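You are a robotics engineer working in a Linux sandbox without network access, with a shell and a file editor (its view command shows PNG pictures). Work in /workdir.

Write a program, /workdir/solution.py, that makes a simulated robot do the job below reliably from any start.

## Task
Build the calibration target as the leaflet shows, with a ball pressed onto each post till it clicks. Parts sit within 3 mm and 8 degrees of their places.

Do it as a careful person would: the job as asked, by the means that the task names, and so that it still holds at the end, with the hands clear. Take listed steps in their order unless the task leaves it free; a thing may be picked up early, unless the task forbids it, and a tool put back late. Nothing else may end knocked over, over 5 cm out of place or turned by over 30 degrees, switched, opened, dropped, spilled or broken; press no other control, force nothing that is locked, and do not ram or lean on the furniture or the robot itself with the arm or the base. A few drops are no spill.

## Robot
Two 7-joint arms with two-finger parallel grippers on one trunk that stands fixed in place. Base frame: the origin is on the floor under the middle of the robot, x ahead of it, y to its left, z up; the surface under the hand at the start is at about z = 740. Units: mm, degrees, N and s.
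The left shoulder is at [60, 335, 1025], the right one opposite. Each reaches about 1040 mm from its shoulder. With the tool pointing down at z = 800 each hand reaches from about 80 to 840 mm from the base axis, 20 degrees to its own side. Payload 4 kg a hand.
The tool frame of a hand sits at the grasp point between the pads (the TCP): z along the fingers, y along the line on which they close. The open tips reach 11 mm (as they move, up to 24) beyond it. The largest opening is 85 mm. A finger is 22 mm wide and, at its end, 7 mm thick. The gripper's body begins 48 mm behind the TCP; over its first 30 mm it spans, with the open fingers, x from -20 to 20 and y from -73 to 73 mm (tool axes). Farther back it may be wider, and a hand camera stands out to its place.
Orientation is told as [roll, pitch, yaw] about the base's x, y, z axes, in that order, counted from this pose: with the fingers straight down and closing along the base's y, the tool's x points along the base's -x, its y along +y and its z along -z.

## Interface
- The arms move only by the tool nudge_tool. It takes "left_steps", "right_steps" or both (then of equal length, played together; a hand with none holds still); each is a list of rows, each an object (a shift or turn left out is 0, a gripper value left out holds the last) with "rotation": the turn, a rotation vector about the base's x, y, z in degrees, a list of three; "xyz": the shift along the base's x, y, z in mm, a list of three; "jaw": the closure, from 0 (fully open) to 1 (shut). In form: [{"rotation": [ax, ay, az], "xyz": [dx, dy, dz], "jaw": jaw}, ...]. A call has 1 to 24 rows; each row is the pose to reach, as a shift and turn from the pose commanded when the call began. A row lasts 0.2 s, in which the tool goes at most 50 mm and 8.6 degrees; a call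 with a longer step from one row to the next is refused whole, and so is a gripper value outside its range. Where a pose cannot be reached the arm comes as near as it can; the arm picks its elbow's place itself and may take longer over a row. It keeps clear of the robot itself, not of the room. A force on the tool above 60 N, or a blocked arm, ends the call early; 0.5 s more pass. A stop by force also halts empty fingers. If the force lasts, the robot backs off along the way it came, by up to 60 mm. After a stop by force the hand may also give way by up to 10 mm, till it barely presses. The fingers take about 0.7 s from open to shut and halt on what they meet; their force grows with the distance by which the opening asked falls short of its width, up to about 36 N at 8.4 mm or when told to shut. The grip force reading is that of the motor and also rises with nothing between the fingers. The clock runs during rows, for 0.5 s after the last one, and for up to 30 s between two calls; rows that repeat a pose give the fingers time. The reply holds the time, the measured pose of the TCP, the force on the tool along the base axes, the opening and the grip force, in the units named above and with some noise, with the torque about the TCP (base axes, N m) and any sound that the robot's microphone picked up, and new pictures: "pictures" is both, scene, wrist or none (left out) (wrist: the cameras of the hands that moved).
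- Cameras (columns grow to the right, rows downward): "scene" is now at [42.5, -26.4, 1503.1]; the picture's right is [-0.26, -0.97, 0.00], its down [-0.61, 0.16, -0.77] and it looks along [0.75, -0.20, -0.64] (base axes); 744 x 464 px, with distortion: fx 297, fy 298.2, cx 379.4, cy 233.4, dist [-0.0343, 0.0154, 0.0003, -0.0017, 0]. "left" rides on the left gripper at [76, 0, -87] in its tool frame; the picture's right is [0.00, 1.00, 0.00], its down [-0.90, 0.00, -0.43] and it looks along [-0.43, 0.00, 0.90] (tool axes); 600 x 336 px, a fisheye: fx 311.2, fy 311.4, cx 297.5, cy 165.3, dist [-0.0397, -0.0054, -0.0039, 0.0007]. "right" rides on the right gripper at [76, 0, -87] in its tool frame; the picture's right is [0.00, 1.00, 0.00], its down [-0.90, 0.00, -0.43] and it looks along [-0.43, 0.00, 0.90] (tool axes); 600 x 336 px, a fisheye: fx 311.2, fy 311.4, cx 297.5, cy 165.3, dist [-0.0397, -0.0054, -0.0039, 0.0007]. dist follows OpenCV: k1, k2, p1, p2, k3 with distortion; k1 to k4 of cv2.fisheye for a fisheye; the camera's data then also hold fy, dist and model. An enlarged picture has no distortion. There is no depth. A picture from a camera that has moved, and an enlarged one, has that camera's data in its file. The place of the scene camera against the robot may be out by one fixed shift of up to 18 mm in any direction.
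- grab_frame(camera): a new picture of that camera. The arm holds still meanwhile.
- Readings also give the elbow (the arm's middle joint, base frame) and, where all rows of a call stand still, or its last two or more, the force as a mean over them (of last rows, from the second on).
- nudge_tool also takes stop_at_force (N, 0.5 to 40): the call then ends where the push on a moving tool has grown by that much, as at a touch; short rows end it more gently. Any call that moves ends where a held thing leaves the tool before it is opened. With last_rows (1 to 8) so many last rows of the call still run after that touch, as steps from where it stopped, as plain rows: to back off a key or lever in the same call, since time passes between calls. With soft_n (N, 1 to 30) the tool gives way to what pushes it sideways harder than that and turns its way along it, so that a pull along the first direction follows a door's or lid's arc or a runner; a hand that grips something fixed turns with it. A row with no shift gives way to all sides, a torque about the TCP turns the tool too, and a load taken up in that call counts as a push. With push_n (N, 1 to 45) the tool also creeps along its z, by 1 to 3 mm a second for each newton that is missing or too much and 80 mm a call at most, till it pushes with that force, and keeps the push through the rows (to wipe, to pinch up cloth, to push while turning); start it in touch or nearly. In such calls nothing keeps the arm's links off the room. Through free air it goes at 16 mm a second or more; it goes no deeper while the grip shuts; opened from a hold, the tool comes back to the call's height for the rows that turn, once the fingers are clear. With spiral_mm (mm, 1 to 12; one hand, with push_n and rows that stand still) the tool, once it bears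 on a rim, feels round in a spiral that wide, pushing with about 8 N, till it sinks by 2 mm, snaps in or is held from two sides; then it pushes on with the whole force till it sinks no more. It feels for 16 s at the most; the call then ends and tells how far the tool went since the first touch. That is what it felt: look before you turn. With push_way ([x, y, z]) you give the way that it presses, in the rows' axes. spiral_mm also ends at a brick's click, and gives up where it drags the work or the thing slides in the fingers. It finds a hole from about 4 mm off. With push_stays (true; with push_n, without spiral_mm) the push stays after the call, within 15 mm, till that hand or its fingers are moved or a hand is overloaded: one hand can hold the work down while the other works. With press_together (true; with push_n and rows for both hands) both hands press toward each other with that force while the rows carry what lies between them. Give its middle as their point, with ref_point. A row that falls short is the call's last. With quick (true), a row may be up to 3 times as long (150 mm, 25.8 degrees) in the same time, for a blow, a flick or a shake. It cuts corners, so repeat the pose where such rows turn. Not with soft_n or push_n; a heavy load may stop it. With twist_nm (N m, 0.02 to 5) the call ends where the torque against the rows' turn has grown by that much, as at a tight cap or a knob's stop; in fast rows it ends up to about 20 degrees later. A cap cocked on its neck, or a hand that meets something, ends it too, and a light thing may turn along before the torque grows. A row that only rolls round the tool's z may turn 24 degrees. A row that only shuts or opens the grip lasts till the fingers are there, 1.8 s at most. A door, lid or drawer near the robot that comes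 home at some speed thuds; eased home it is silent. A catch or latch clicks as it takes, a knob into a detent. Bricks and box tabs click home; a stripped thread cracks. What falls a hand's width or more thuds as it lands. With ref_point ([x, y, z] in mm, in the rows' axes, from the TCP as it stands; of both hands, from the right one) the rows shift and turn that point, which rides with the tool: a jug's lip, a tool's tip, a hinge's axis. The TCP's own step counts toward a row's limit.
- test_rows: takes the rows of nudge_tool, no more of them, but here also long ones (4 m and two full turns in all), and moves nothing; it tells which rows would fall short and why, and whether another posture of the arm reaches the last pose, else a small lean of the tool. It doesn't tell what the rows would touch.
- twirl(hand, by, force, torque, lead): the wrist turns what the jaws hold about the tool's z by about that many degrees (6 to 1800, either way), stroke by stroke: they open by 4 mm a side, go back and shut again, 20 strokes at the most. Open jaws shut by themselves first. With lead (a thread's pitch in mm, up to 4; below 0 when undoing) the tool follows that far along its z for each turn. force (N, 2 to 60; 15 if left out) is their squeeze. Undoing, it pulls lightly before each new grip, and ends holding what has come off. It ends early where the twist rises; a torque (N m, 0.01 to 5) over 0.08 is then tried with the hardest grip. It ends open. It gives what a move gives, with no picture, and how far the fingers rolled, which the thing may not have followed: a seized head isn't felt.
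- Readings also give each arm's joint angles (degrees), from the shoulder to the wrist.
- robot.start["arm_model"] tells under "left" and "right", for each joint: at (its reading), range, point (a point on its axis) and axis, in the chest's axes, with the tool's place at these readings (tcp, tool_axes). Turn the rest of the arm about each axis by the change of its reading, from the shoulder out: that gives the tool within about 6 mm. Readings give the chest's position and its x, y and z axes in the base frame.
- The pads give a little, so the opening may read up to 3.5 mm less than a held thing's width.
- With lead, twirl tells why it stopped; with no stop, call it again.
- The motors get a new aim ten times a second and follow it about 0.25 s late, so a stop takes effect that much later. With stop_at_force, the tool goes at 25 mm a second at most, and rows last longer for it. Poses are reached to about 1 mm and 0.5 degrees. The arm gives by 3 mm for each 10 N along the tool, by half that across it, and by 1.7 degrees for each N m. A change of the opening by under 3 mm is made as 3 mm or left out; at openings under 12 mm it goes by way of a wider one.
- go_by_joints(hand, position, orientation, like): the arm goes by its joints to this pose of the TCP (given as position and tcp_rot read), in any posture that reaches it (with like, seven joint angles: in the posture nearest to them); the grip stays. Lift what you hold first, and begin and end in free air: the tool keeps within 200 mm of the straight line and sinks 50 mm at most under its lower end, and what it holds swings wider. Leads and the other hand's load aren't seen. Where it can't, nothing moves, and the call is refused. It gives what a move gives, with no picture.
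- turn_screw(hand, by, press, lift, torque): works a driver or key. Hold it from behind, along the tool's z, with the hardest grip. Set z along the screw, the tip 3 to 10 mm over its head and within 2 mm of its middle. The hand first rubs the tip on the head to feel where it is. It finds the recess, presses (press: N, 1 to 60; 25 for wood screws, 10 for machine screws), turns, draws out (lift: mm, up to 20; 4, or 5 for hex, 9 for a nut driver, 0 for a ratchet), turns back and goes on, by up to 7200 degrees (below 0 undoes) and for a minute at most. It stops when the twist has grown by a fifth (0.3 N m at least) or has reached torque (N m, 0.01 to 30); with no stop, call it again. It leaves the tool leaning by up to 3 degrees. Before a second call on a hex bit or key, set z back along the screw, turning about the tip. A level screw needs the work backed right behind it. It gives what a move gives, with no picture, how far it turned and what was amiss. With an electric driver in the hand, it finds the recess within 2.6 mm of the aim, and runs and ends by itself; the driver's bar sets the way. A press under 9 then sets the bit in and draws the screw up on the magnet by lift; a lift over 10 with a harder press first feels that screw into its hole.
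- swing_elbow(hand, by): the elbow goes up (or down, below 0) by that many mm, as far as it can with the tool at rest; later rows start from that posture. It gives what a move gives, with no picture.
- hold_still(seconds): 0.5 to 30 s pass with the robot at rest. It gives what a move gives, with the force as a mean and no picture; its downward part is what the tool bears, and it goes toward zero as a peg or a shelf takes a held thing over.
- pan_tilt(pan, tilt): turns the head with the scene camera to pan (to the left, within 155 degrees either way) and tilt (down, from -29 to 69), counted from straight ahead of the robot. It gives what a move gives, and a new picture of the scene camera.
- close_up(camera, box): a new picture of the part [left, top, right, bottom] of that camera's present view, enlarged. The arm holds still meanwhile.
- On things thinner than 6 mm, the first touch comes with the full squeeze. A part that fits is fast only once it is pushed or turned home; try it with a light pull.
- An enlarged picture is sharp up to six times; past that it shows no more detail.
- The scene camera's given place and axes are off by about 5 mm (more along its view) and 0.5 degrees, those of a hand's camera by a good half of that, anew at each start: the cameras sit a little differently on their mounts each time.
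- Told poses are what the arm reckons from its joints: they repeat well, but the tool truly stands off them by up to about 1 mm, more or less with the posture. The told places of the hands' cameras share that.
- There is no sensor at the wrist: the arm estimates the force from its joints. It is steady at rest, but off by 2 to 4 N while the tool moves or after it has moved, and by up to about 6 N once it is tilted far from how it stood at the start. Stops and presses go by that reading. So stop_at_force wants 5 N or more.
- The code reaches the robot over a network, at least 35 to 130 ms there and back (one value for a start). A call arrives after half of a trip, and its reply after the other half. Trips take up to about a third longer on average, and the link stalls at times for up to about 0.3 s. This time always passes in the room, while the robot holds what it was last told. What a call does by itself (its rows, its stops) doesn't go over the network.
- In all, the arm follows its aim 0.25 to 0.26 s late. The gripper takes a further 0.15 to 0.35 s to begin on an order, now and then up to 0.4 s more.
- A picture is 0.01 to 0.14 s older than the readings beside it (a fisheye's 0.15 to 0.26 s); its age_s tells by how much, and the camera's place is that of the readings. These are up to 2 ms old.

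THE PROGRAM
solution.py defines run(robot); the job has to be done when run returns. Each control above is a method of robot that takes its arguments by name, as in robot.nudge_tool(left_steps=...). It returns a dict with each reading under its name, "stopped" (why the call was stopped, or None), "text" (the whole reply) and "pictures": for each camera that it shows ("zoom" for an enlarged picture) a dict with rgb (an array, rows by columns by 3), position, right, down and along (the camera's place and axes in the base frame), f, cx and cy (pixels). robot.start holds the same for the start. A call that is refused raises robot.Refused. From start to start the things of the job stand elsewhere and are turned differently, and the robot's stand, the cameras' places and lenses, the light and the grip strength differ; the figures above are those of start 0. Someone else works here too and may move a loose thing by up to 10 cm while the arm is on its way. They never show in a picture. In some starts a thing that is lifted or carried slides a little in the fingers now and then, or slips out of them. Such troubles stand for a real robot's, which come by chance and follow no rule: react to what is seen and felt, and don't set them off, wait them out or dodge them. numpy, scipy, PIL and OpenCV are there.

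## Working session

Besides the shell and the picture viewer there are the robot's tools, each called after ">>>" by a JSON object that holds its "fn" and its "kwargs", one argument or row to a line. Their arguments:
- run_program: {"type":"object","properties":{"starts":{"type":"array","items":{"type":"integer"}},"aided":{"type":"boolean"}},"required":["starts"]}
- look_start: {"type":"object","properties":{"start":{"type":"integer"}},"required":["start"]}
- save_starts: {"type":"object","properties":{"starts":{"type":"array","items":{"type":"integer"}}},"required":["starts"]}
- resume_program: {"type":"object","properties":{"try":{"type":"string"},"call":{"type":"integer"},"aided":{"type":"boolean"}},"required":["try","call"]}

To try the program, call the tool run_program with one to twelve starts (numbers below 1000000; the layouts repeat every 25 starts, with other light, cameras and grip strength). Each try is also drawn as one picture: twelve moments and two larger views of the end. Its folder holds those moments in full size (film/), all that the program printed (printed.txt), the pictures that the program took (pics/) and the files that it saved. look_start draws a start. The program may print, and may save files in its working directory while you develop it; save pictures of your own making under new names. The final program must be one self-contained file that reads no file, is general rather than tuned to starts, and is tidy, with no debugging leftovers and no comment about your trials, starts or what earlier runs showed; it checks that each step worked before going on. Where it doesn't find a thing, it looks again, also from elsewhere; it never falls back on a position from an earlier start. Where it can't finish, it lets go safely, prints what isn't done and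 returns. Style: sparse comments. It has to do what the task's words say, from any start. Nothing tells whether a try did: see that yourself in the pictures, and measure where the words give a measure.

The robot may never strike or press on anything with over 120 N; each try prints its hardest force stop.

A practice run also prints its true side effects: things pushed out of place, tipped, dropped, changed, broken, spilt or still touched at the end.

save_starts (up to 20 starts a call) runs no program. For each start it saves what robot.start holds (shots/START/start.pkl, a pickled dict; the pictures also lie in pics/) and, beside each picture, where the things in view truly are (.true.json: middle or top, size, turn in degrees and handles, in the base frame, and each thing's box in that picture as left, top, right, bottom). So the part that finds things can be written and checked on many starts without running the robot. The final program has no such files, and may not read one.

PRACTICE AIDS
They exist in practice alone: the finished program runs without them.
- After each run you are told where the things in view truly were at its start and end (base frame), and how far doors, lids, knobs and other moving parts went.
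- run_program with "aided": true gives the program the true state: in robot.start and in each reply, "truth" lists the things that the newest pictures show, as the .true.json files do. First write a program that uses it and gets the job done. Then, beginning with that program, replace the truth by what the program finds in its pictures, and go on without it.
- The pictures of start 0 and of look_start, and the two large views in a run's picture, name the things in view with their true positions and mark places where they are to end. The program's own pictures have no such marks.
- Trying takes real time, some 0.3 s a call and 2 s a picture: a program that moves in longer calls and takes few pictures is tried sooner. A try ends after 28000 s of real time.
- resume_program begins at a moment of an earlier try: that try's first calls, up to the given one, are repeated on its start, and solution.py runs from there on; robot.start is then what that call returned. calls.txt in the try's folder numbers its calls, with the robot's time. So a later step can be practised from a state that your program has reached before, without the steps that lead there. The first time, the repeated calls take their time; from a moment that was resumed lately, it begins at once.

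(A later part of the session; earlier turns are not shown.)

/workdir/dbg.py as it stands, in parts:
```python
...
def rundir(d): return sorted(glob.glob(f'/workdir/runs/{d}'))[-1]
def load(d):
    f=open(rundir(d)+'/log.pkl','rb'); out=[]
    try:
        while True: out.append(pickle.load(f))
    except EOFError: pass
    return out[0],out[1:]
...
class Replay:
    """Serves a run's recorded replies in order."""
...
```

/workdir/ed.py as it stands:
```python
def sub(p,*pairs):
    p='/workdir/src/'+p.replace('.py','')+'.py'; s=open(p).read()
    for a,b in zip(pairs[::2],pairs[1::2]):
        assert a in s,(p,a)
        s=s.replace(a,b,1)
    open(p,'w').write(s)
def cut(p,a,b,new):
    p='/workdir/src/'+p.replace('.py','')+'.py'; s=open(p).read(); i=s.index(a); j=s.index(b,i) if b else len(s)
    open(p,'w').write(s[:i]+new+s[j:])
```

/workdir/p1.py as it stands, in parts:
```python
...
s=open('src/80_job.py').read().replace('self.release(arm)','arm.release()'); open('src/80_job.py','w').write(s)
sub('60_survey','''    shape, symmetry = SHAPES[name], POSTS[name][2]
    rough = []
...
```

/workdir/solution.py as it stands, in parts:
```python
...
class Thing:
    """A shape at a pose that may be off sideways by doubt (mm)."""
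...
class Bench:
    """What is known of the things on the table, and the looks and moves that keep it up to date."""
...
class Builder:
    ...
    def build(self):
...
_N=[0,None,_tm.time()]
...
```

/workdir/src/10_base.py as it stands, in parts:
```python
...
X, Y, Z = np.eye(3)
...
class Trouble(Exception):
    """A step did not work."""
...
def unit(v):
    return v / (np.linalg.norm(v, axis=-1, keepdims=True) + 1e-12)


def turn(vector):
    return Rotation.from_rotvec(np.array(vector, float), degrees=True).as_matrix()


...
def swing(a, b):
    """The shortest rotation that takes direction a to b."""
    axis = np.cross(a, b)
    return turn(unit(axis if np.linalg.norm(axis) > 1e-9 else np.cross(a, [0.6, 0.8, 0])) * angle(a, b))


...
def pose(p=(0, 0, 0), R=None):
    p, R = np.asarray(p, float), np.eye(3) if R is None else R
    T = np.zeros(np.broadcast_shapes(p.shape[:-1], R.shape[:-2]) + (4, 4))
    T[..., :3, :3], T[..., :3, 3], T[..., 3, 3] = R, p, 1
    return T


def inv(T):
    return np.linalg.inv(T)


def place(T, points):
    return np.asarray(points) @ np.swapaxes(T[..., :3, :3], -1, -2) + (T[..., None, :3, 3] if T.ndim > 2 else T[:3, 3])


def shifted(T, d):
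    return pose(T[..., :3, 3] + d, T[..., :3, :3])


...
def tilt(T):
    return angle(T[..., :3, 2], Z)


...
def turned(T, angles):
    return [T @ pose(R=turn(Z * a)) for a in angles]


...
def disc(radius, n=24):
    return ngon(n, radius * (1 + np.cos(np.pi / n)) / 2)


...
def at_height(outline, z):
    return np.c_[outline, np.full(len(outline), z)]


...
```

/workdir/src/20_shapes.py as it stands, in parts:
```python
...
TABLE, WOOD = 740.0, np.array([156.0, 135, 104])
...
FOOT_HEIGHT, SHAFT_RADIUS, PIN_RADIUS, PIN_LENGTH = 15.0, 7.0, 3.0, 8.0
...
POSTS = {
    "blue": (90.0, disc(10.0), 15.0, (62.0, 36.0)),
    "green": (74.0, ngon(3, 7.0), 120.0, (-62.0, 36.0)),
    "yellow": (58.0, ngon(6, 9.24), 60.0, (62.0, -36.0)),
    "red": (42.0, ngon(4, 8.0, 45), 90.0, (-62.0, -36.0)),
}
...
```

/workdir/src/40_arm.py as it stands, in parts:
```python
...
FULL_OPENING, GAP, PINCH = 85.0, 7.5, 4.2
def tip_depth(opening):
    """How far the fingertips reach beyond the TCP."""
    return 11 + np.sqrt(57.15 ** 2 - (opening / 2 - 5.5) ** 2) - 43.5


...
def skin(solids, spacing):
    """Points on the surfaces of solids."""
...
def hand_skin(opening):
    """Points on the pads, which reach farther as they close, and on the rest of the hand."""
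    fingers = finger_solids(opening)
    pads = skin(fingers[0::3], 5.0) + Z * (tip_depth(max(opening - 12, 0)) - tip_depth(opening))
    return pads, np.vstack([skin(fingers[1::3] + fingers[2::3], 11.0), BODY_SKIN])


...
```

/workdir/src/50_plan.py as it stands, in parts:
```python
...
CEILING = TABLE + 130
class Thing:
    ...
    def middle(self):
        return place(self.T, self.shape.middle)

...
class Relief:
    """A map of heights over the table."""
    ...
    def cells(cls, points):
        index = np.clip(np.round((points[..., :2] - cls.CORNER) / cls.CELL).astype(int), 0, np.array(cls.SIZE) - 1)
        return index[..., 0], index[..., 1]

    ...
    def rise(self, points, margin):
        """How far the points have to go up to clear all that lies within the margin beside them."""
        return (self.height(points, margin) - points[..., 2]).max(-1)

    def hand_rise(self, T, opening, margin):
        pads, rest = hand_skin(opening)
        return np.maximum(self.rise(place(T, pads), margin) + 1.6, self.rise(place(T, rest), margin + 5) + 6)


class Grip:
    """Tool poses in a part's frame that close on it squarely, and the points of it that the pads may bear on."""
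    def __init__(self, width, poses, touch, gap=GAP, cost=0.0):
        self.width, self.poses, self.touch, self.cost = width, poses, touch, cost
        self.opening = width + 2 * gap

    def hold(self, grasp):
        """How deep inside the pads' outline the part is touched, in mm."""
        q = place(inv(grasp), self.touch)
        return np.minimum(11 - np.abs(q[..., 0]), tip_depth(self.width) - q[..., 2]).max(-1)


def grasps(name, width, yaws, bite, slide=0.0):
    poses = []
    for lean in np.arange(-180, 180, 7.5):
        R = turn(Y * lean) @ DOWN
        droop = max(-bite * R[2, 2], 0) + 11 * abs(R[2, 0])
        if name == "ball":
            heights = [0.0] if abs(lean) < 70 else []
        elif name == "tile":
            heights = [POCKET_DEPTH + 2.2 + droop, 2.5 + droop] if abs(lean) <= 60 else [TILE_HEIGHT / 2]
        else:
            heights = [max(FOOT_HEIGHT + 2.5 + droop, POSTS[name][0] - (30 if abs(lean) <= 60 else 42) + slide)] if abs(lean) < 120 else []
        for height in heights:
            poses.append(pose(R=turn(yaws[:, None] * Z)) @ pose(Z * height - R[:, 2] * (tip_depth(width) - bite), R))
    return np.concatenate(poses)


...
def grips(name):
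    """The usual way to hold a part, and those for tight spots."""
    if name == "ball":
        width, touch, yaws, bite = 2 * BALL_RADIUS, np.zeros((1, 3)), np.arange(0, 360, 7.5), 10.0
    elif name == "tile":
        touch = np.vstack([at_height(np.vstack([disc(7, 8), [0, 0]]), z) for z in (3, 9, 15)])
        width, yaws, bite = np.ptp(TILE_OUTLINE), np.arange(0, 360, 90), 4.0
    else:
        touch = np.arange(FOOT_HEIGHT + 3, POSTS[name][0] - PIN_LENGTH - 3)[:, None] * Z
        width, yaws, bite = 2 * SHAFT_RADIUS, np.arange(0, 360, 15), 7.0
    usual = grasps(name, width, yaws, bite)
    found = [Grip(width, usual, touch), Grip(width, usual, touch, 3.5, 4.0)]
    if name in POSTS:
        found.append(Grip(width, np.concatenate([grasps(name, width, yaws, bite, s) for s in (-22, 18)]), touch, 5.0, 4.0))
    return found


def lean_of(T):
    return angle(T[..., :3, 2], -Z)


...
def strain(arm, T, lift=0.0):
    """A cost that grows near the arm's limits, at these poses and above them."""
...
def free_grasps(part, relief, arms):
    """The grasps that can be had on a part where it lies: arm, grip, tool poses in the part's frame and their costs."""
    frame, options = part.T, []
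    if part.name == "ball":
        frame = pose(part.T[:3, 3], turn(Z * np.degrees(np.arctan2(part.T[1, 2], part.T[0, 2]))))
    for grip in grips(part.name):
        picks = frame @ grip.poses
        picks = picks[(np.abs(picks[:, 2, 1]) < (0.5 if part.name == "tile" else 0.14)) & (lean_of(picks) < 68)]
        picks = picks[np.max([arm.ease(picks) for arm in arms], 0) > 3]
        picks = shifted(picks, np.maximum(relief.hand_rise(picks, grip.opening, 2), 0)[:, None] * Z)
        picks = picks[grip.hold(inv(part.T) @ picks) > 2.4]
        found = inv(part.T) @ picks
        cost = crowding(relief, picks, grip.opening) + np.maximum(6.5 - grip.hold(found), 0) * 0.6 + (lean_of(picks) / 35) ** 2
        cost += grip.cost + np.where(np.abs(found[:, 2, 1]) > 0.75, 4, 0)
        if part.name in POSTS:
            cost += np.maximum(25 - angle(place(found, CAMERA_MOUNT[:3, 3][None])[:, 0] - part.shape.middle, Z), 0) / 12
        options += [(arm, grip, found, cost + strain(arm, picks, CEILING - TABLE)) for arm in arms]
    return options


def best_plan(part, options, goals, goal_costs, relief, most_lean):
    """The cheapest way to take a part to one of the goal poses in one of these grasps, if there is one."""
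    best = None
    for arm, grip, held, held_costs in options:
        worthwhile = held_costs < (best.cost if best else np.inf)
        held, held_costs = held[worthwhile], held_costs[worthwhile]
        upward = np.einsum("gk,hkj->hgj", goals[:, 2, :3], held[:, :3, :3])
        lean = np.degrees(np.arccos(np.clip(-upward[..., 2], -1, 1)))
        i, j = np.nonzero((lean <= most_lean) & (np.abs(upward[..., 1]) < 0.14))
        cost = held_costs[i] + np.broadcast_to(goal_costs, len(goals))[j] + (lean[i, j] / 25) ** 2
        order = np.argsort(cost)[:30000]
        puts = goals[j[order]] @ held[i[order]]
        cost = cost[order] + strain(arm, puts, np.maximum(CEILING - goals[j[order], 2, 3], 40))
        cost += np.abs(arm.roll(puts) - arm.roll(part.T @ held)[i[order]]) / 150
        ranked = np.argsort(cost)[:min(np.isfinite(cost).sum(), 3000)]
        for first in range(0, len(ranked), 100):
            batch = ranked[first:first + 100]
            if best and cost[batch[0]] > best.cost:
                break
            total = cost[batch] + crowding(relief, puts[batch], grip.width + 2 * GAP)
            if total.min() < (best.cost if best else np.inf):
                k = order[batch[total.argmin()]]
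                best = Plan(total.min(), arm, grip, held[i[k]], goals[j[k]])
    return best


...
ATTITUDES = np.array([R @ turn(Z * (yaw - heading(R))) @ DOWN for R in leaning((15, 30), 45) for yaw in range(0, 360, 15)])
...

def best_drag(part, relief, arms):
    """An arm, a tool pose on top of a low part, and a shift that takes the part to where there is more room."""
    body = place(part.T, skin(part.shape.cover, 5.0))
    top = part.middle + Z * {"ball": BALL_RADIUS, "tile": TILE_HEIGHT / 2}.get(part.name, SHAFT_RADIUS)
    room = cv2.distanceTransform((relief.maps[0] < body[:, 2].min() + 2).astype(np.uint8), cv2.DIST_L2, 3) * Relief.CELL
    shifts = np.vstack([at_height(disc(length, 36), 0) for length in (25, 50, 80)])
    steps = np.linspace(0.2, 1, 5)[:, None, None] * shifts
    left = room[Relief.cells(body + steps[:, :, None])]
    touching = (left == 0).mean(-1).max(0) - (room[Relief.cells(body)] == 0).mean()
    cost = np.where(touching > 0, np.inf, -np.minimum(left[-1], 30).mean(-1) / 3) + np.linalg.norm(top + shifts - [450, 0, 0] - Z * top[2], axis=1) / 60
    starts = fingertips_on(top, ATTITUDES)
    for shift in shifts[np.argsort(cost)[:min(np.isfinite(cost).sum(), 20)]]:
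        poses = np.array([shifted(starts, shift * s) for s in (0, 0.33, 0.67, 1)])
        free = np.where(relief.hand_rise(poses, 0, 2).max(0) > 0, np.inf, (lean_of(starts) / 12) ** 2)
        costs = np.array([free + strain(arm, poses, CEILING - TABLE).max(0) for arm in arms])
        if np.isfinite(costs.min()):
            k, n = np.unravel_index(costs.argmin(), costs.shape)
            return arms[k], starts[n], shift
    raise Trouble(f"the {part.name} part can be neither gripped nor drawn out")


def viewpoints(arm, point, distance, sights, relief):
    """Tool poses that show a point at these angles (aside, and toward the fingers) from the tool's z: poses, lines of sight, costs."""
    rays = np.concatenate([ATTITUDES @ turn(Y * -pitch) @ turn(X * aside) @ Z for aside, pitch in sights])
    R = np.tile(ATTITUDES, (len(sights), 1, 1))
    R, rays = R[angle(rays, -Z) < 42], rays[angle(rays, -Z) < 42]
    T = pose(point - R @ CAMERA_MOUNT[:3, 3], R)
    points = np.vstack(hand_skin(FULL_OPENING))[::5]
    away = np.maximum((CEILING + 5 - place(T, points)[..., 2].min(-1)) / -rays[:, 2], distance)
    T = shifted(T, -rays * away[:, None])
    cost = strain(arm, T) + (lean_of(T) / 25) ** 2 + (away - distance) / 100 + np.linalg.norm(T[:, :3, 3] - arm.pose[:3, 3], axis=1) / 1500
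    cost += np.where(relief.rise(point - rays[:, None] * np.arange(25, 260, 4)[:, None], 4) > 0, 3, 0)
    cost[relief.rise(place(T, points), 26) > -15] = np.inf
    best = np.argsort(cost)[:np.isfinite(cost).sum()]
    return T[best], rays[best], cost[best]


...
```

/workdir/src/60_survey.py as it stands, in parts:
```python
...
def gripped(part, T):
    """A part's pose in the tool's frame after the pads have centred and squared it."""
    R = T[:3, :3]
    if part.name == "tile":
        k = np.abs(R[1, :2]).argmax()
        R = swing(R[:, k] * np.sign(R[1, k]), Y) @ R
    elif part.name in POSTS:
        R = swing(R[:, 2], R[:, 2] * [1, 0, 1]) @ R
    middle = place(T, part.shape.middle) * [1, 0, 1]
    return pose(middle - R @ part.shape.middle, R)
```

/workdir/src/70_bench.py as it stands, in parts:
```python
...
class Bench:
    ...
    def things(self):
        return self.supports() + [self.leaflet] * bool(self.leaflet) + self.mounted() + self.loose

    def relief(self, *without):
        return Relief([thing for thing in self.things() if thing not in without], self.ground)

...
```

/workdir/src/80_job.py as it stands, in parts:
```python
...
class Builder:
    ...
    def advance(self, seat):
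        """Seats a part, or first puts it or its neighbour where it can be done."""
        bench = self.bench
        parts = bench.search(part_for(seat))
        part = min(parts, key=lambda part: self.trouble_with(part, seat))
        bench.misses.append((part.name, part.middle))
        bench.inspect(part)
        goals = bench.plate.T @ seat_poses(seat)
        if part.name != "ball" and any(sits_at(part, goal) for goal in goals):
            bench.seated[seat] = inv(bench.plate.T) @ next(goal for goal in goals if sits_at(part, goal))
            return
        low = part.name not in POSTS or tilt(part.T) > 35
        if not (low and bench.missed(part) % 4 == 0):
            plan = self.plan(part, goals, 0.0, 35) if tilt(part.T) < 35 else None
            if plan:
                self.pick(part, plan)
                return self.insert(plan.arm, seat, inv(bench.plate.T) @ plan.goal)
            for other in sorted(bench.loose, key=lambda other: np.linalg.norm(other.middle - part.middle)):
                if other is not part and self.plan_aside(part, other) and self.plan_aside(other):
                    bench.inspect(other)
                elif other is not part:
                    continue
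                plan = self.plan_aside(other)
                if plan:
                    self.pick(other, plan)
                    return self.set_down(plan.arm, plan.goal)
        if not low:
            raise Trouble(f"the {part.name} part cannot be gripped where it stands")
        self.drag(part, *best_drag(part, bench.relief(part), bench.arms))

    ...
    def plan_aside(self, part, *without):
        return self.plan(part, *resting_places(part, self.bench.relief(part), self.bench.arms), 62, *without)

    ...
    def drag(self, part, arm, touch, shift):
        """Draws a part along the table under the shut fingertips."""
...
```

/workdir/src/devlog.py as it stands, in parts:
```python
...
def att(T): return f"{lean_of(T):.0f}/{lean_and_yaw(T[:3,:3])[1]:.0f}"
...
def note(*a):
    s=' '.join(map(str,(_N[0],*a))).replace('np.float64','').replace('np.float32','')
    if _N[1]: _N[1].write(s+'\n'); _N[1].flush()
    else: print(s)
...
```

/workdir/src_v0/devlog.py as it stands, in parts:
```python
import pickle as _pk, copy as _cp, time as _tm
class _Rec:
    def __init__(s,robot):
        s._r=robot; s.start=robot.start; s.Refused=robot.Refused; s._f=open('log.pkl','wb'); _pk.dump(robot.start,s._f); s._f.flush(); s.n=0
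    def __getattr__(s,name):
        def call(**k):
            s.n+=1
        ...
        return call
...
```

```bash
cd /workdir && F() { grep -v " go \|stays\|seated\|spot ball\|spot red\|spot yellow" runs/$1/notes.txt | cut -c1-190; }; F 019_start9 | sed -n '/==== green 1/,$p' | grep -v "spot\|====" | head -60; echo; F 019_start3 | sed -n '/==== blue 1/,$p' | grep -v "spot green\|====" | head -60
```

```text
145 inspect green left 0.65 [789.3 268.7 746.5] yaw -11.2 tilt 90.2 was [791.7 268.9 747.1] yaw -10.7 tilt 90.1
145 drag green left 15/30 [ -0. -80.   0.]
149 follow green 0.53 376 [ 1.6  0.7 -0.1] -0.3
152 touch [ 0.4 -0.5  0.8] [-2.4 -2.5 -0.2]
153 dragged [  1.3 -80.    1. ] [-2.3  1.1  7.3]
168 inspect green left 0.78 [790.4 189.3 746.6] yaw -13.1 tilt 90.4 was [792.5 189.7 747.3] yaw -12.5 tilt 90.3
168 drag green left 15/30 [-27. -75.   0.]
171 follow green 0.6 376 [1.4 0.9 0. ] -0.3
174 touch [-0.7 -0.4  1.1] [-0.8  0.8 -1. ]
175 dragged [-23.8 -73.    0.7] [0.4 3.9 8.7]
190 inspect green left 0.72 [764.7 116.3 746.8] yaw -14.8 tilt 90.3 was [766.8 116.2 746.8] yaw -13.6 tilt 89.6
190 drag green left 15/45 [-27. -75.   0.]
193 follow green 0.69 377 [0.9 0.3 0. ] -0.0
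196 touch [0.4 0.4 0.6] [ 0.8 -0.3 -0.8]
197 dragged [-25.3 -77.1   0.6] [-0.4  0.2  6.7]
212 inspect green left 0.66 [736.   40.7 746.5] yaw 106.9 tilt 90.4 was [735.9  42.2 749.3] yaw 166.6 tilt 93.5
212 drag green left 15/15 [-17. -47.   0.]
215 follow green 0.67 352 [1.4 0.3 0. ] -0.1
218 touch [ 0.6 -0.6  0.7] [-0.2  1.  -1.3]
219 dragged [-14.7 -49.4   0.8] [-0.4  0.1  8.7]
234 inspect green left 0.74 [721.9  -8.1 746.6] yaw -16.9 tilt 90.2 was [722.2  -8.3 748. ] yaw 155.5 tilt 74.5
234 drag green left 15/15 [ 9. 24.  0.]
237 follow green 0.68 353 [ 1.5 -0.5  0.1] 0.2
240 touch [0.4 0.2 0.7] [-1.3  0.7  0.5]
241 dragged [10.7 23.   0.5] [ 1.4 -0.4  4.8]
256 inspect green left 0.77 [733.3  13.5 746.3] yaw -16.8 tilt 90.3 was [757.4  72.9 742.3] yaw -47.1 tilt 65.1
256 drag green left 15/165 [-13. -22.   0.]
259 follow green 0.85 381 [ 0.2 -0.2  0.1] 0.0
262 touch [ 0.4 -0.   1.1] [-2.   0.5  1. ]
263 dragged [-10.6 -22.6   1.1] [-0.5  0.5  5. ]
278 inspect green left 0.71 [723.5  -7.9 746.7] yaw -17.0 tilt 90.1 was [723.9  -8.2 748. ] yaw 156.4 tilt 74.5
278 drag green left 15/15 [ 4. 25.  0.]
281 follow green 0.68 353 [ 1.2 -0.5  0.1] 0.2
284 touch [0.3 0.6 0.5] [-1.2  1.1 -0.1]
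285 dragged [ 6.2 22.9  0.3] [ 0.  -3.5  5.6]
300 inspect green left 0.12 [735.5  37.2 780.8] yaw 61.2 tilt 113.1 was [706.3  16.6 782.2] yaw -95.7 tilt 97.5
300 TROUBLE the green part is not where it seemed
312 inspect green left 0.76 [730.   13.4 746.4] yaw -17.0 tilt 90.3 was [757.2  72.4 739.3] yaw -55.2 tilt 59.9
312 drag green left 15/15 [ -9. -24.   0.]
315 follow green 0.67 353 [1.5 0.1 0. ] 0.1
318 touch [0.5 0.  0.6] [ 0.2 -1.2 -0.4]
319 dragged [ -5.7 -25.8   0.6] [-0.2  0.   6.4]
334 inspect green left 0.75 [724.8 -11.9 746.2] yaw -17.1 tilt 90.5 was [726.6 -11.5 746.6] yaw -15.7 tilt 89.3
334 pick green right 25.2 22/-107 22/-62 open 24.0 hold 3.3 goal [457.5 -92.6 747.6] yaw 27.9 tilt 90.5
339 follow green 0.8 381 [-0.1 -1.  -0. ] -0.2
344 follow green 0.75 381 [-0.2  0.5  0.1] 0.1
348 shut 14.0 18.1 [-2.5 -1.2  1.4]
351 TROUBLE the green part slipped out of the right hand
365 inspect green left 0.71 [713.2 -12.5 746.8] yaw -28.3 tilt 90.2 was [714.  -12.3 747.3] yaw -29.0 tilt 90.5
365 drag green left 15/150 [13. 22.  0.]
368 follow green 0.85 378 [-0.1 -0.1 -0. ] 0.0
371 touch [ 0.8 -0.2  0.5] [ 0.6  0.9 -2.1]
372 dragged [14.3 20.4  0.6] [-0.2 -1.2  8. ]
387 inspect green left 0.74 [727.1   8.1 746.5] yaw -28.9 tilt 90.2 was [707.8  40.9 771.1] yaw 107.1 tilt 115.2
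387 drag green left 15/30 [-13. -22.   0.]
390 follow green 0.67 377 [1.2 0.  0. ] 0.1
393 touch [1.2 0.1 0.7] [-0.4  0.7 -2. ]
394 dragged [ -9.2 -22.5   0.6] [0.3 0.1 7.8]
409 inspect green left 0.7 [718.  -14.9 746.9] yaw -29.5 tilt 90.3 was [711.  -14.4 755.7] yaw -29.8 tilt 90.6
409 drag green left 15/30 [ 4. 25.  0.]

127 inspect blue left 0.53 [719.3 209.6 747.8] yaw -22.2 tilt 0.1 was [720.4 208.6 749. ] yaw -9.0 tilt 0.1
127 pick blue left 1.6 15/-52 15/-72 open 29.0 hold 10.0 goal [677.4 -32.4 748.9] yaw -42.0 tilt 0.0
131 follow blue 0.59 318 [-0.  -0.1 -0.1] -0.8
136 follow blue 0.51 318 [-0.2  0.6 -0.2] -0.7
140 shut 13.7 17.0 [ 0.2 -0.5 -0.7]
144 TROUBLE the blue part slipped out of the left hand
153 spot blue [(0.66, [716.0, 90.0, 750.0], 94), (0.45, [716.0, 98.0, 750.0], 86)]
159 inspect blue left 0.51 [712.4 135.6 750.6] yaw 9.1 tilt 91.8 was [711.5 134.4 752.8] yaw 160.7 tilt 93.6
159 drag blue left 15/60 [ 27. -75.   0.]
162 follow blue 0.53 322 [ 0.8  0.3 -0. ] -0.6
165 touch [ 0.2  0.2 -1.4] [ 0.3 -0.6  1.5]
166 dragged [ 28.5 -72.7 -17.1] [-1.6  4.9  8.1]
175 spot blue [(0.12, [700.0, 71.0, 763.0], 75)]
180 spot blue [(0.14, [708.0, 70.0, 763.0], 74)]
185 spot blue [(0.24, [689.0, 82.0, 758.0], 107)]
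191 inspect blue left 0.48 [705.1 113.  750.2] yaw 173.8 tilt 91.6 was [670.8  43.2 770.7] yaw -97.0 tilt 106.7
191 drag blue left 15/90 [ 32. -38.   0.]
194 follow blue 0.62 331 [0.7 0.6 0. ] -0.1
197 touch [ 0.4  0.4 -0.5] [ 0.9 -1.6  1.3]
198 dragged [ 33.2 -36.7 -16.2] [-2.1  2.7  6.7]
208 spot blue [(0.12, [700.0, 53.0, 763.0], 76)]
213 spot blue [(0.18, [709.0, 62.0, 758.0], 103), (0.13, [707.0, 55.0, 763.0], 76)]
218 spot blue [(0.24, [690.0, 65.0, 758.0], 105)]
224 inspect blue left 0.37 [705.2  97.5 749.4] yaw 78.0 tilt 92.5 was [673.   24.4 769.1] yaw -92.4 tilt 104.6
224 TROUBLE the blue part can be neither gripped nor drawn out
231 spot blue [(0.12, [699.0, 55.0, 763.0], 76)]
236 spot blue [(0.13, [708.0, 55.0, 763.0], 75)]
241 spot blue [(0.25, [690.0, 67.0, 758.0], 110)]
247 inspect blue left 0.46 [705.   97.3 749.4] yaw 174.2 tilt 91.9 was [669.2  30.2 773.1] yaw -92.0 tilt 109.9
247 drag blue left 15/90 [ 32. -38.   0.]
250 follow blue 0.64 313 [ 0.8  0.1 -0. ] -0.2
253 touch [0.7 0.3 0.7] [ 0.3 -0.7  0.9]
254 dragged [ 32.8 -37.2 -15.3] [-2.8  2.5  7.1]
264 spot blue [(0.13, [700.0, 37.0, 763.0], 75), (0.08, [680.0, 52.0, 759.0], 87)]
269 spot blue [(0.15, [707.0, 38.0, 763.0], 74)]
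274 spot blue [(0.23, [690.0, 48.0, 758.0], 105)]
280 inspect blue left 0.46 [705.4  81.  749.4] yaw 21.1 tilt 91.5 was [673.3   8.2 769.4] yaw -85.8 tilt 105.0
280 drag blue right 15/-75 [ 32. -38.   0.]
285 follow blue 0.63 253 [ 1.3 -2.4 -0. ] -0.4
288 touch [1.3 0.1 2.4] [ 1.5 -2.3  0.6]
289 dragged [ 31.5 -32.3 -14.3] [-4.5  2.9  7.8]
299 spot blue []
304 spot blue [(0.15, [718.0, 22.0, 758.0], 107), (0.13, [707.0, 21.0, 763.0], 75)]
309 spot blue [(0.14, [655.0, 47.0, 772.0], 69)]
313 spot blue [(0.46, [710.0, 19.0, 750.0], 93), (0.29, [710.0, 33.0, 750.0], 94)]
320 inspect blue right 0.39 [707.3  62.7 751.7] yaw 153.5 tilt 94.1 was [707.1  63.5 752. ] yaw 165.8 tilt 92.6
320 drag blue right 15/90 [ 32. -38.   0.]
323 follow blue 0.63 324 [0.3 1.1 0. ] 0.9
326 touch [ 1.  -0.1  1.6] [ 1.2 -0.8 -1.2]
327 dragged [ 30.9 -34.3 -13.9] [-3.6  0.8  6.7]
338 spot blue [(0.23, [643.0, 36.0, 794.0], 0), (0.15, [671.0, 42.0, 759.0], 87)]
344 inspect blue left 0.15 [699.4  44.7 759.5] yaw -153.5 tilt 47.2 was [643.4  35.9 749. ] yaw -8.9 tilt 0.1
344 TROUBLE the blue part is not where it seemed
350 spot blue [(0.21, [643.0, 36.0, 794.0], 0), (0.16, [683.0, 43.0, 758.0], 108)]
356 inspect blue left 0.14 [698.9  44.8 760.4] yaw -153.7 tilt 47.2 was [643.1  36.  749. ] yaw -6.0 tilt 0.1
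356 TROUBLE the blue part is not where it seemed
362 spot blue [(0.15, [671.0, 42.0, 759.0], 88), (0.21, [643.0, 36.0, 794.0], 0)]
368 inspect blue left 0.15 [699.3  42.4 760.2] yaw -157.0 tilt 46.0 was [643.1  35.9 749. ] yaw -1.6 tilt 0.1
368 TROUBLE the blue part is not where it seemed
374 spot blue [(0.14, [672.0, 42.0, 759.0], 91), (0.21, [643.0, 36.0, 794.0], 0)]
```

View /workdir/runs/019_start3/film.png

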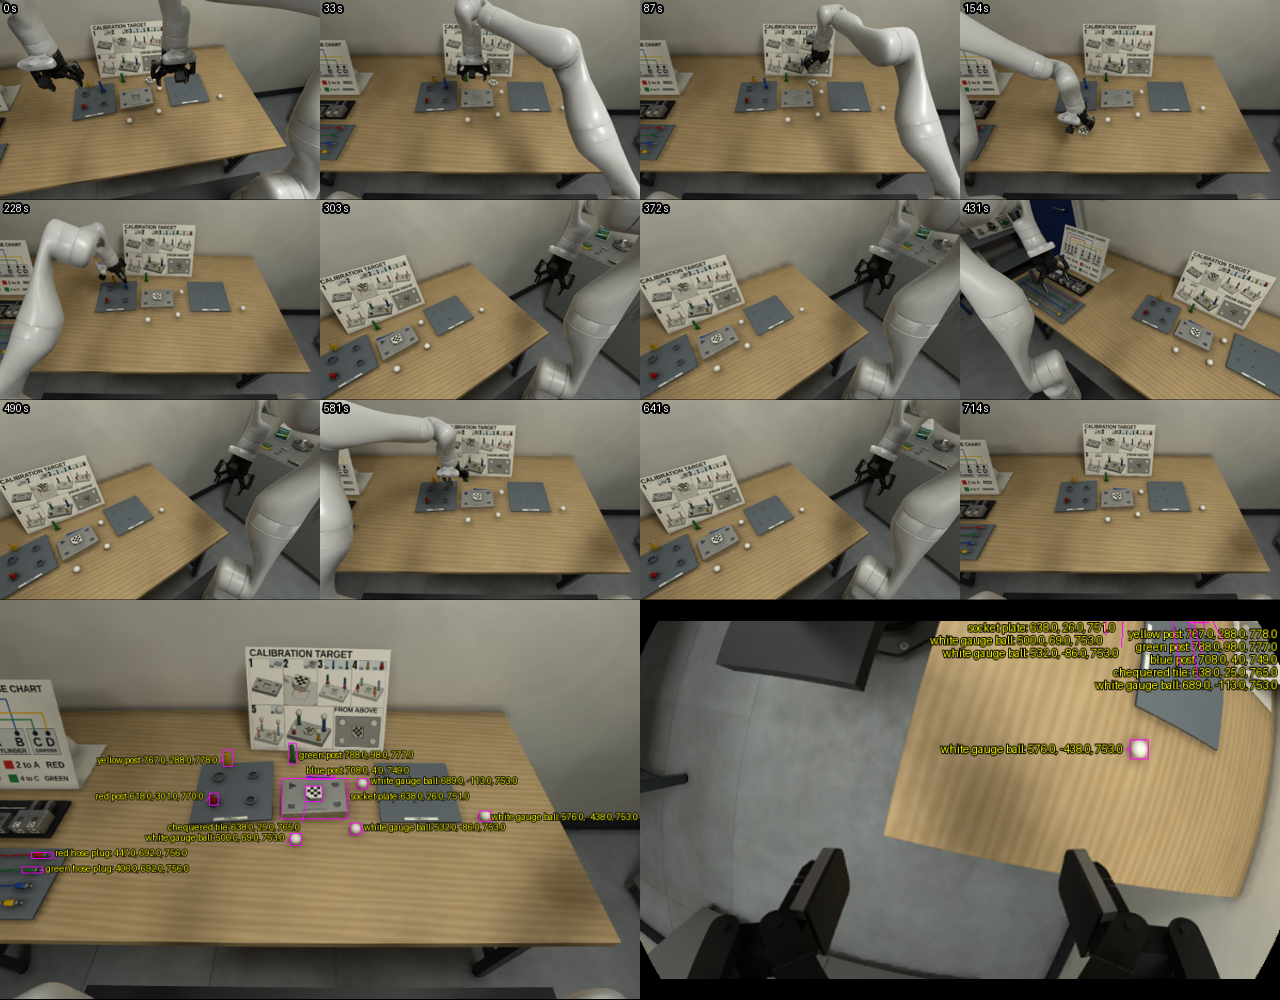

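```bash
cd /workdir && cat >> dbg.py <<'E'
def snapshots(d,upto=1e9):
    """The bench after each inspection of a run (replayed with the code of that run)."""
    import io,contextlib
    g={}; exec(compile(open(rundir(d)+'/solution.py').read(),'s','exec'),g)
    out={}; old=g['Bench'].inspect
    def ins(self,part):
        old(self,part)
        out[_N[0]]=dict(plate=self.plate.T,boards=[(t.name,t.T) for t in self.boards],leaflet=self.leaflet.T,loose=[(t.name,t.T,t.doubt) for t in self.loose],k=self.loose.index(part),seated=dict(self.seated),ground=self.ground)
    g['Bench'].inspect=ins
    with contextlib.redirect_stdout(io.StringIO()):
        try: g['Builder'](g['Bench'](Replay(d,upto))).build()
        except End: pass
    pickle.dump(out,open(rundir(d)+'/snaps.pkl','wb')); return out
def restore(d,n):
    s=pickle.load(open(rundir(d)+'/snaps.pkl','rb'))[n]; b=Bench(Replay(d))
    b.plate=Thing('plate',s['plate']); b.boards=[Thing(*t) for t in s['boards']]; b.leaflet=Thing('leaflet',s['leaflet'])
    b.loose=[Thing(*t) for t in s['loose']]; b.seated=s['seated']; b.ground=s['ground']
    return b,b.loose[s['k']]
E
ls runs/019_start9 | head -20; (python3 -c "
exec(open('dbg.py').read())
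print(list(snapshots('019_start9',340)))" & python3 -c "
exec(open('dbg.py').read())
print(list(snapshots('019_start3',325)))"; wait)
```

```text
calls.txt
film
film.png
log.pkl
notes.txt
pics
printed.txt
solution.py
[42, 79, 127, 159, 191, 224, 247, 280, 320]
[51, 97, 145, 168, 190, 212, 234, 256, 278, 312, 334]
```

```bash
cd /workdir && cat > t7.py <<'E'
exec(open('dbg.py').read())
d=sys.argv[1]
for n in map(int,sys.argv[2:]):
    b,part=restore(d,n); R=b.relief(); R0=Relief([part])
    print(n,part.middle.round(),'axis',np.degrees(np.arctan2(part.T[1,2],part.T[0,2])).round())
    for g in grips(part.name)[1:2]:
        picks=part.T@g.poses
        picks=picks[(np.abs(picks[:,2,1])<.14)&(lean_of(picks)<68)]
        for arm in b.arms:
            st=strain(arm,picks,130.); p=picks[np.isfinite(st)]; st=st[np.isfinite(st)]
            if not len(p): print('  ',arm.name,'no reach'); continue
            h=lambda R:g.hold(inv(part.T)@shifted(p,np.maximum(R.hand_rise(p,g.opening,2),0)[:,None]*Z))
            h0,h1=h(R0),h(R)
            print('  ',arm.name,[(att(p[k]),p[k,2,1].round(2),st[k].round(1),h0[k].round(1),h1[k].round(1)) for k in np.argsort(-h0)[:7]])
E
python3 t7.py 019_start9 168 190 212 234| sed 's/np.float64//g'; python3 t7.py 019_start3 159 191| sed 's/np.float64//g'
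```

```text
168 [799. 225. 746.] axis 77.0
   left no reach
   right no reach
190 [774. 152. 747.] axis 75.0
   left no reach
   right no reach
212 [746.  76. 746.] axis 74.0
   left no reach
   right [('22/74', -0.0, 2.9, 3.4, -26.2), ('22/-106', 0.0, 2.9, 3.4, -19.4)]
234 [733.  27. 746.] axis 73.0
   left no reach
   right [('22/-107', -0.0, 0.0, 3.6, -20.7), ('15/73', 0.0, 1.9, 2.6, -23.7), ('15/-107', -0.0, 1.9, 2.6, -23.7), ('22/73', 0.0, 0.0, 1.9, -20.7)]
159 [716.  91. 749.] axis -85.0
   left [('22/93', -0.12, 0.0, 1.5, -3.5), ('22/-87', 0.12, 0.0, -0.2, -3.5), ('15/94', -0.12, 0.0, -2.1, -3.5), ('15/-86', 0.12, 0.0, -2.1, -3.5), ('9/94', -0.12, 0.0, -2.8, -3.7), ('9/-86', 0.12, 0.0, -3.4, -3.7), ('11/95', -0.12, 0.8, -4.5, -4.5)]
   right [('32/96', -0.12, 0.0, -0.6, -4.3), ('32/-84', 0.12, 0.0, -0.9, -4.3), ('40/97', -0.12, 0.0, -1.9, -4.9), ('40/-83', 0.12, 0.0, -1.9, -4.9), ('47/97', -0.12, 0.0, -1.9, -5.5), ('47/-83', 0.12, 0.0, -1.9, -5.5), ('55/98', -0.12, 0.0, -2.3, -6.5)]
191 [705.  68. 749.] axis -90.0
   left [('2/-90', 0.0, 2.4, 6.9, -13.9), ('2/90', -0.0, 2.4, 6.9, -13.9), ('6/90', -0.0, 0.4, 6.6, -12.0), ('6/-90', 0.0, 0.4, 6.6, -12.0), ('13/90', -0.0, 0.0, 5.9, -11.0), ('13/-90', 0.0, 0.0, 5.9, -11.0), ('21/90', -0.0, 0.0, 5.5, -10.6)]
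   right [('24/90', -0.0, 0.6, 5.2, -10.8), ('24/-90', 0.0, 0.6, 5.2, -10.8), ('32/-90', 0.0, 0.0, 4.9, -10.4), ('32/90', -0.0, 0.0, 4.9, -10.4), ('54/-90', 0.0, 0.0, 4.8, -10.2), ('47/-90', 0.0, 0.0, 4.6, -10.0), ('47/90', -0.0, 0.0, 4.6, -10.0)]
```

```bash
cd /workdir && cat slips.py; python3 slips.py '01[239]*' | cut -c1-170
```

```text
exec(open('dbg.py').read())
import re
for d in sorted(sum([glob.glob('runs/'+g) for g in sys.argv[1:]],[])):
    d=os.path.basename(d)
    st,calls=load(d)
    notes=open(f'runs/{d}/notes.txt').read().split('\n')
    shuts=[int(l.split()[0]) for l in notes if ' shut ' in l]
    picks=[l.split() for l in notes if ' pick ' in l]
    print(d,'picks',len(shuts))
    for n,(nm,k,r) in enumerate(calls,1):
        if not isinstance(r,str) and 'left the tool' in r['text']:
            s=max(x for x in shuts if x<=n); p=[x for x in picks if int(x[0])<=n][-1]
            h=p[3]; r0=calls[s-1][2]
            rows=k.get(h+'_steps',[])
            print('   ',n,p[2],h,'hold',p[8],'pick#',shuts.index(s),'calls after shut',n-s,'dt',round(r['time']-r0['time'],1),'from',r0[h+'_position'],'at',r[h+'_position'],re.search(r'stopped in row \d+',r['text']).group(0),'/',len(rows),'w',r[h+'_gripper_width'],'gf',r0[h+'_gripper_force'],r.get('heard'))
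012_start0 picks 1
    55 tile right hold 6.8 pick# 0 calls after shut 1 dt 1.2 from [679.2, -369.7, 779.7] at [678.6, -369.2, 798.9] stopped in row 2 / 2 w 29.6 gf 35.3 None
    56 tile right hold 6.8 pick# 0 calls after shut 2 dt 1.8 from [679.2, -369.7, 779.7] at [678.8, -369.7, 803.2] stopped in row 1 / 7 w 0.0 gf 35.3 None
012_start1 picks 5
012_start10 picks 11
012_start13 picks 10
    161 green left hold 4.3 pick# 2 calls after shut 2 dt 2.7 from [649.9, 563.5, 767.7] at [644.3, 550.0, 848.8] stopped in row 5 / 24 w 0.0 gf 42.0 None
    303 green left hold 3.2 pick# 6 calls after shut 2 dt 2.6 from [423.6, -0.5, 769.2] at [427.2, 2.3, 804.7] stopped in row 5 / 24 w 0.0 gf 41.6 None
    457 green left hold 3.5 pick# 9 calls after shut 6 dt 6.5 from [443.0, 0.6, 770.0] at [444.6, 1.8, 784.2] stopped in row 4 / 4 w 0.0 gf 42.1 None
012_start19 picks 4
    199 yellow left hold 9.0 pick# 3 calls after shut 5 dt 10.3 from [928.2, 297.6, 783.6] at [442.1, 310.1, 832.9] stopped in row 1 / 5 w 0.0 gf 37.7 None
012_start2 picks 12
013_start0 picks 11
    245 red left hold 11.0 pick# 4 calls after shut 7 dt 10.6 from [622.0, 315.8, 790.8] at [603.1, 105.9, 855.4] stopped in row 6 / 9 w 0.0 gf 35.9 None
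013_start1 picks 12
013_start13 picks 13
    66 tile right hold 6.1 pick# 0 calls after shut 2 dt 3.8 from [609.8, -218.8, 780.9] at [612.6, -141.2, 804.7] stopped in row 8 / 24 w 25.2 gf 41.4 None
    628 ball right hold 7.0 pick# 12 calls after shut 2 dt 5.0 from [794.9, -171.0, 768.6] at [669.2, -174.7, 805.0] stopped in row 18 / 24 w 0.0 gf 41.6 None
013_start15 picks 11
013_start17 picks 26
    282 red left hold 11.0 pick# 5 calls after shut 3 dt 9.4 from [609.2, 421.2, 790.6] at [604.5, 254.5, 870.5] stopped in row 13 / 24 w 0.0 gf 33.5 None
    488 ball right hold 7.0 pick# 10 calls after shut 2 dt 4.5 from [662.5, -319.5, 768.7] at [615.7, -49.8, 866.5] stopped in row 16 / 20 w 0.0 gf 34.1 None
    1027 ball left hold 7.0 pick# 18 calls after shut 2 dt 3.4 from [441.1, 32.4, 768.9] at [473.7, 32.1, 854.8] stopped in row 10 / 24 w 0.0 gf 33.8 None
    1297 ball left hold 7.0 pick# 22 calls after shut 2 dt 3.8 from [440.7, 30.7, 769.0] at [484.1, 32.1, 856.6] stopped in row 12 / 24 w 0.0 gf 33.0 None
013_start19 picks 12
    56 tile right hold 6.1 pick# 0 calls after shut 2 dt 3.1 from [619.6, -394.8, 780.4] at [628.9, -273.7, 804.2] stopped in row 8 / 22 w 13.3 gf 36.4 None
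013_start22 picks 1
013_start9 picks 2
019_start13 picks 20
    221 green left hold 29.0 pick# 3 calls after shut 2 dt 4.2 from [457.0, 11.3, 765.9] at [443.8, -3.2, 819.8] stopped in row 14 / 24 w 10.1 gf 20.1 None
    646 ball right hold 43.0 pick# 12 calls after shut 2 dt 4.6 from [435.1, -52.7, 767.4] at [439.5, -60.7, 814.2] stopped in row 14 / 14 w 23.2 gf 20.1 None
    909 ball left hold 43.0 pick# 17 calls after shut 3 dt 9.4 from [444.8, 41.0, 762.7] at [436.2, -76.4, 810.7] stopped in row 12 / 14 w 24.4 gf 20.0 None
019_start22 picks 16
019_start23 picks 16
019_start3 picks 3
    142 blue left hold 29.0 pick# 2 calls after shut 2 dt 3.2 from [716.1, 213.7, 825.6] at [700.1, 116.7, 856.0] stopped in row 7 / 14 w 5.7 gf 17.0 None
019_start4 picks 9
019_start9 picks 3
    349 green right hold 24.0 pick# 2 calls after shut 1 dt 1.2 from [731.1, 8.5, 769.8] at [731.7, 8.3, 789.8] stopped in row 2 / 2 w 10.1 gf 18.1 None
```

```bash
cd /workdir && python3 - <<'E'
exec(open('ed.py').read())
sub('50_plan','if abs(lean) < 120 else []','if abs(lean) < 160 else []',
'width, yaws, bite = 2 * SHAFT_RADIUS, np.arange(0, 360, 15), 7.0','width, yaws, bite = 2 * SHAFT_RADIUS, np.r_[0:360:15, -5, 5, 175, 185], 7.0',
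'''for s in (-22, 18)]), touch, 5.0, 4.0))
''','''for s in (-22, 18)]), touch, 5.0, 4.0))
        length = POSTS[name][0]
        if length < FULL_OPENING - 8:
            ends = [pose(Z * length / 2, turn(Z * roll) @ turn(X * side)) @ pose([x, 0, bite - tip_depth(length)])
                    for roll in np.arange(0, 360, 5) for side in (90, -90) for x in (-6, -3, 0, 3, 6)]
            found.append(Grip(length, np.array(ends), Z[None] * length / 2))
''',
'self.opening = width + 2 * gap','self.opening = min(width + 2 * gap, FULL_OPENING)',
'grip.width + 2 * GAP)','min(grip.width + 2 * GAP, FULL_OPENING))',
'''np.degrees(np.arctan2(part.T[1, 2], part.T[0, 2]))))
''','''np.degrees(np.arctan2(part.T[1, 2], part.T[0, 2]))))
    elif part.name in POSTS:
        frame = turned(part.T, [np.degrees(np.arctan2(part.T[2, 1], part.T[2, 0]))])[0]
''')
cut('60_survey','    R = T[:3, :3]\n    if part.name == "tile":','    elif part.name in POSTS:\n        R = swing(R[:, 2], R','''    R = T[:3, :3]
    k = np.abs(R[1]).argmax()
    if part.name == "tile" or (part.name in POSTS and k == 2):
        R = swing(R[:, k] * np.sign(R[1, k]), Y) @ R
''')
cut('50_plan','def best_drag','def viewpoints(arm','''def rolls(part):
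    return part.name in ("ball", "blue")


def drag_shifts(part, things, ground, arms):
    """Free shifts of a low part along the table, those first after which it is easiest to grip."""
    body, around = place(part.T, skin(part.shape.cover, 5.0)), Relief(things, ground)
    ways = unit(at_height(disc(1, 24), 0)) @ turn(Z * np.degrees(np.arctan2(part.T[1, 2], part.T[0, 2]))).T
    if part.name == "blue":
        ways = ways[::6]
    room = cv2.distanceTransform((around.maps[0] < body[:, 2].min() + 3).astype(np.uint8), cv2.DIST_L2, 3) * Relief.CELL
    touching, found = (room[Relief.cells(body)] == 0).mean(), []
    for length in (15, 30, 50, 75, 105, 140):
        left = room[Relief.cells(body + np.linspace(0.1, 1, 10)[:, None, None, None] * length * ways[:, None])]
        clear = (left == 0).mean(-1).max(0) <= touching
        ways, left = ways[clear], np.minimum(left[-1, clear], 30).mean(-1)
        for k in np.argsort(-left)[:8]:
            moved = Thing(part.name, shifted(part.T, length * ways[k]), 1.0)
            options = free_grasps(moved, Relief([moved], around.maps[0]), arms)
            cost = min(costs.min(initial=25) for *_, costs in options)
            found.append((cost + (30 - left[k]) / 6 + abs(moved.middle[0] - 450) / 60 + length / 60, length * ways[k]))
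    return [shift for _, shift in sorted(found, key=lambda item: item[0])]


def best_drag(part, shifts, relief, arms):
    """An arm, a pose of its shut fingertips on top of the part, and their stroke for the first of these shifts that can be made."""
    pads, alone = hand_skin(0)[0], Relief([part])
    for shift in shifts:
        way, options = unit(shift), []
        rolling = rolls(part) and (part.name == "ball" or abs(way @ part.T[:3, 2]) < 0.5)
        for back in (0, 4, 8) if rolling else (0,):
            starts = pose(part.middle - back * way - ATTITUDES[:, :, 2] * tip_depth(0), ATTITUDES)
            starts = shifted(starts, alone.rise(place(starts, pads), 0)[:, None] * Z)
            trailing = np.abs(way @ ATTITUDES[:, :, :2]) @ [11, 7] * 0.8
            strokes = way * np.minimum(2 * (back + trailing) if rolling else np.inf, np.linalg.norm(shift) * (1 + rolling))[..., None]
            strokes = np.broadcast_to(strokes, (len(starts), 3))
            poses = np.array([shifted(starts, strokes * s) for s in np.linspace(0, 1, 5)])
            cost = np.where(relief.hand_rise(poses, 0, 2).max(0) > 0, np.inf, (lean_of(starts) / 12) ** 2 - np.linalg.norm(strokes, axis=1) / 8)
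            for arm in arms:
                total = cost + strain(arm, poses, CEILING - TABLE).max(0)
                options.append((total.min(), arm, starts[total.argmin()], strokes[total.argmin()]))
        best = min(options, key=lambda option: option[0])
        if np.isfinite(best[0]):
            return best[1:]
    raise Trouble(f"the {part.name} part can be neither gripped nor drawn out")


''')
sub('80_job','''        self.drag(part, *best_drag(part, bench.relief(part), bench.arms))''','''        shifts = drag_shifts(part, [thing for thing in bench.things() if thing is not part], bench.ground, bench.arms)
        self.drag(part, *best_drag(part, shifts, bench.relief(part), bench.arms))''')
sub('50_plan','def drag_shifts(part, things, ground, arms):','def drag_shifts(part, around, arms):',
'body, around = place(part.T, skin(part.shape.cover, 5.0)), Relief(things, ground)','body = place(part.T, skin(part.shape.cover, 5.0))')
sub('80_job','''        shifts = drag_shifts(part, [thing for thing in bench.things() if thing is not part], bench.ground, bench.arms)
        self.drag(part, *best_drag(part, shifts, bench.relief(part), bench.arms))''','''        around = bench.relief(part)
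        self.drag(part, *best_drag(part, drag_shifts(part, around, bench.arms), around, bench.arms))''')
E
cat > t8.py <<'E'
exec(open('dbg.py').read())
d=sys.argv[1]
for n in map(int,sys.argv[2:]):
    b,part=restore(d,n); B=Builder(b); t=time.time()
    p=B.plan_aside(part)
    print(n,part.middle.round(),p and (round(p.cost,1),p.arm.name,p.grip.opening,att(part.T@p.grasp),p.grip.hold(p.grasp).round(1),round(tilt(p.goal))),round(time.time()-t,1)); t=time.time()
    R=b.relief(part); sh=drag_shifts(part,R,b.arms); print('    ',np.round(sh[:4])[:,:2].tolist(),round(time.time()-t,1),end=' ')
    try: a,T,s=best_drag(part,sh,R,b.arms); print(a.name,att(T),(T[:3,3]+T[:3,2]*tip_depth(0)-part.middle).round(),s.round(),round(time.time()-t,1))
    except Trouble as e: print(e)
E
(python3 t8.py 019_start9 145 168 190 212 234 > o1.txt & python3 t8.py 019_start3 159 191 224 247 320 > o2.txt; wait; cat o1.txt o2.txt| sed 's/np.float64//g')
```

```text
145 [796. 305. 746.] (25.6, 'left', 85.0, '20/169', 3.2, 90) 0.6
     [[14.0, 74.0], [6.0, 29.0], [20.0, 103.0], [3.0, 15.0]] 1.4 left 15/45 [0. 0. 8.] [14. 74.  0.] 1.6
168 [799. 225. 746.] (25.3, 'left', 85.0, '15/167', 2.4, 90) 0.5
     [[-25.0, -16.0], [-31.0, -137.0], [-23.0, -102.0], [-20.0, -22.0]] 1.9 left 15/30 [0. 0. 9.] [-25. -16.   0.] 2.1
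190 [774. 152. 747.] (22.5, 'left', 85.0, '15/165', 3.4, 90) 0.5
     [[-35.0, -135.0], [0.0, -50.0], [1.0, -75.0], [8.0, -13.0]] 2.7 left 15/180 [0. 0. 8.] [ -35. -135.    0.] 3.0
212 [746.  76. 746.] (22.4, 'left', 85.0, '10/164', 3.3, 90) 0.5
     [[7.0, -29.0], [-1.0, -50.0], [15.0, -26.0], [-14.0, -48.0]] 2.6 left 15/180 [0. 0. 8.] [  7. -29.   0.] 2.8
234 [733.  27. 746.] (21.4, 'right', 29.0, '37/-107', 3.4, 90) 0.4
     [[14.0, -4.0], [15.0, -0.0], [15.0, 3.0], [13.0, 7.0]] 2.5 left 15/-165 [0. 0. 8.] [14. -4.  0.] 2.7
159 [716.  91. 749.] None 0.5
     [[15.0, 1.0], [30.0, 2.0], [12.0, -140.0], [1.0, -15.0]] 0.7 left 15/75 [-8. -1.  8.] [30.  2.  0.] 1.3
191 [705.  68. 749.] None 0.4
     [[30.0, -0.0], [50.0, -0.0], [15.0, -0.0], [0.0, 15.0]] 0.3 left 30/60 [ 0.  0. 14.] [18. -0.  0.] 0.8
224 [706.  53. 747.] None 0.4
     [[30.0, 0.0], [50.0, 0.0], [15.0, 0.0], [-0.0, 30.0]] 0.5 the blue part can be neither gripped nor drawn out
247 [705.  52. 748.] None 0.4
     [[30.0, 0.0], [50.0, 0.0], [15.0, 0.0], [-0.0, 30.0]] 0.4 the blue part can be neither gripped nor drawn out
320 [707.  18. 748.] None 0.5
     [[30.0, -0.0], [50.0, -0.0], [75.0, -1.0], [15.0, -0.0]] 0.6 left 30/60 [ 0.  0. 15.] [18. -0.  0.] 1.2
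```

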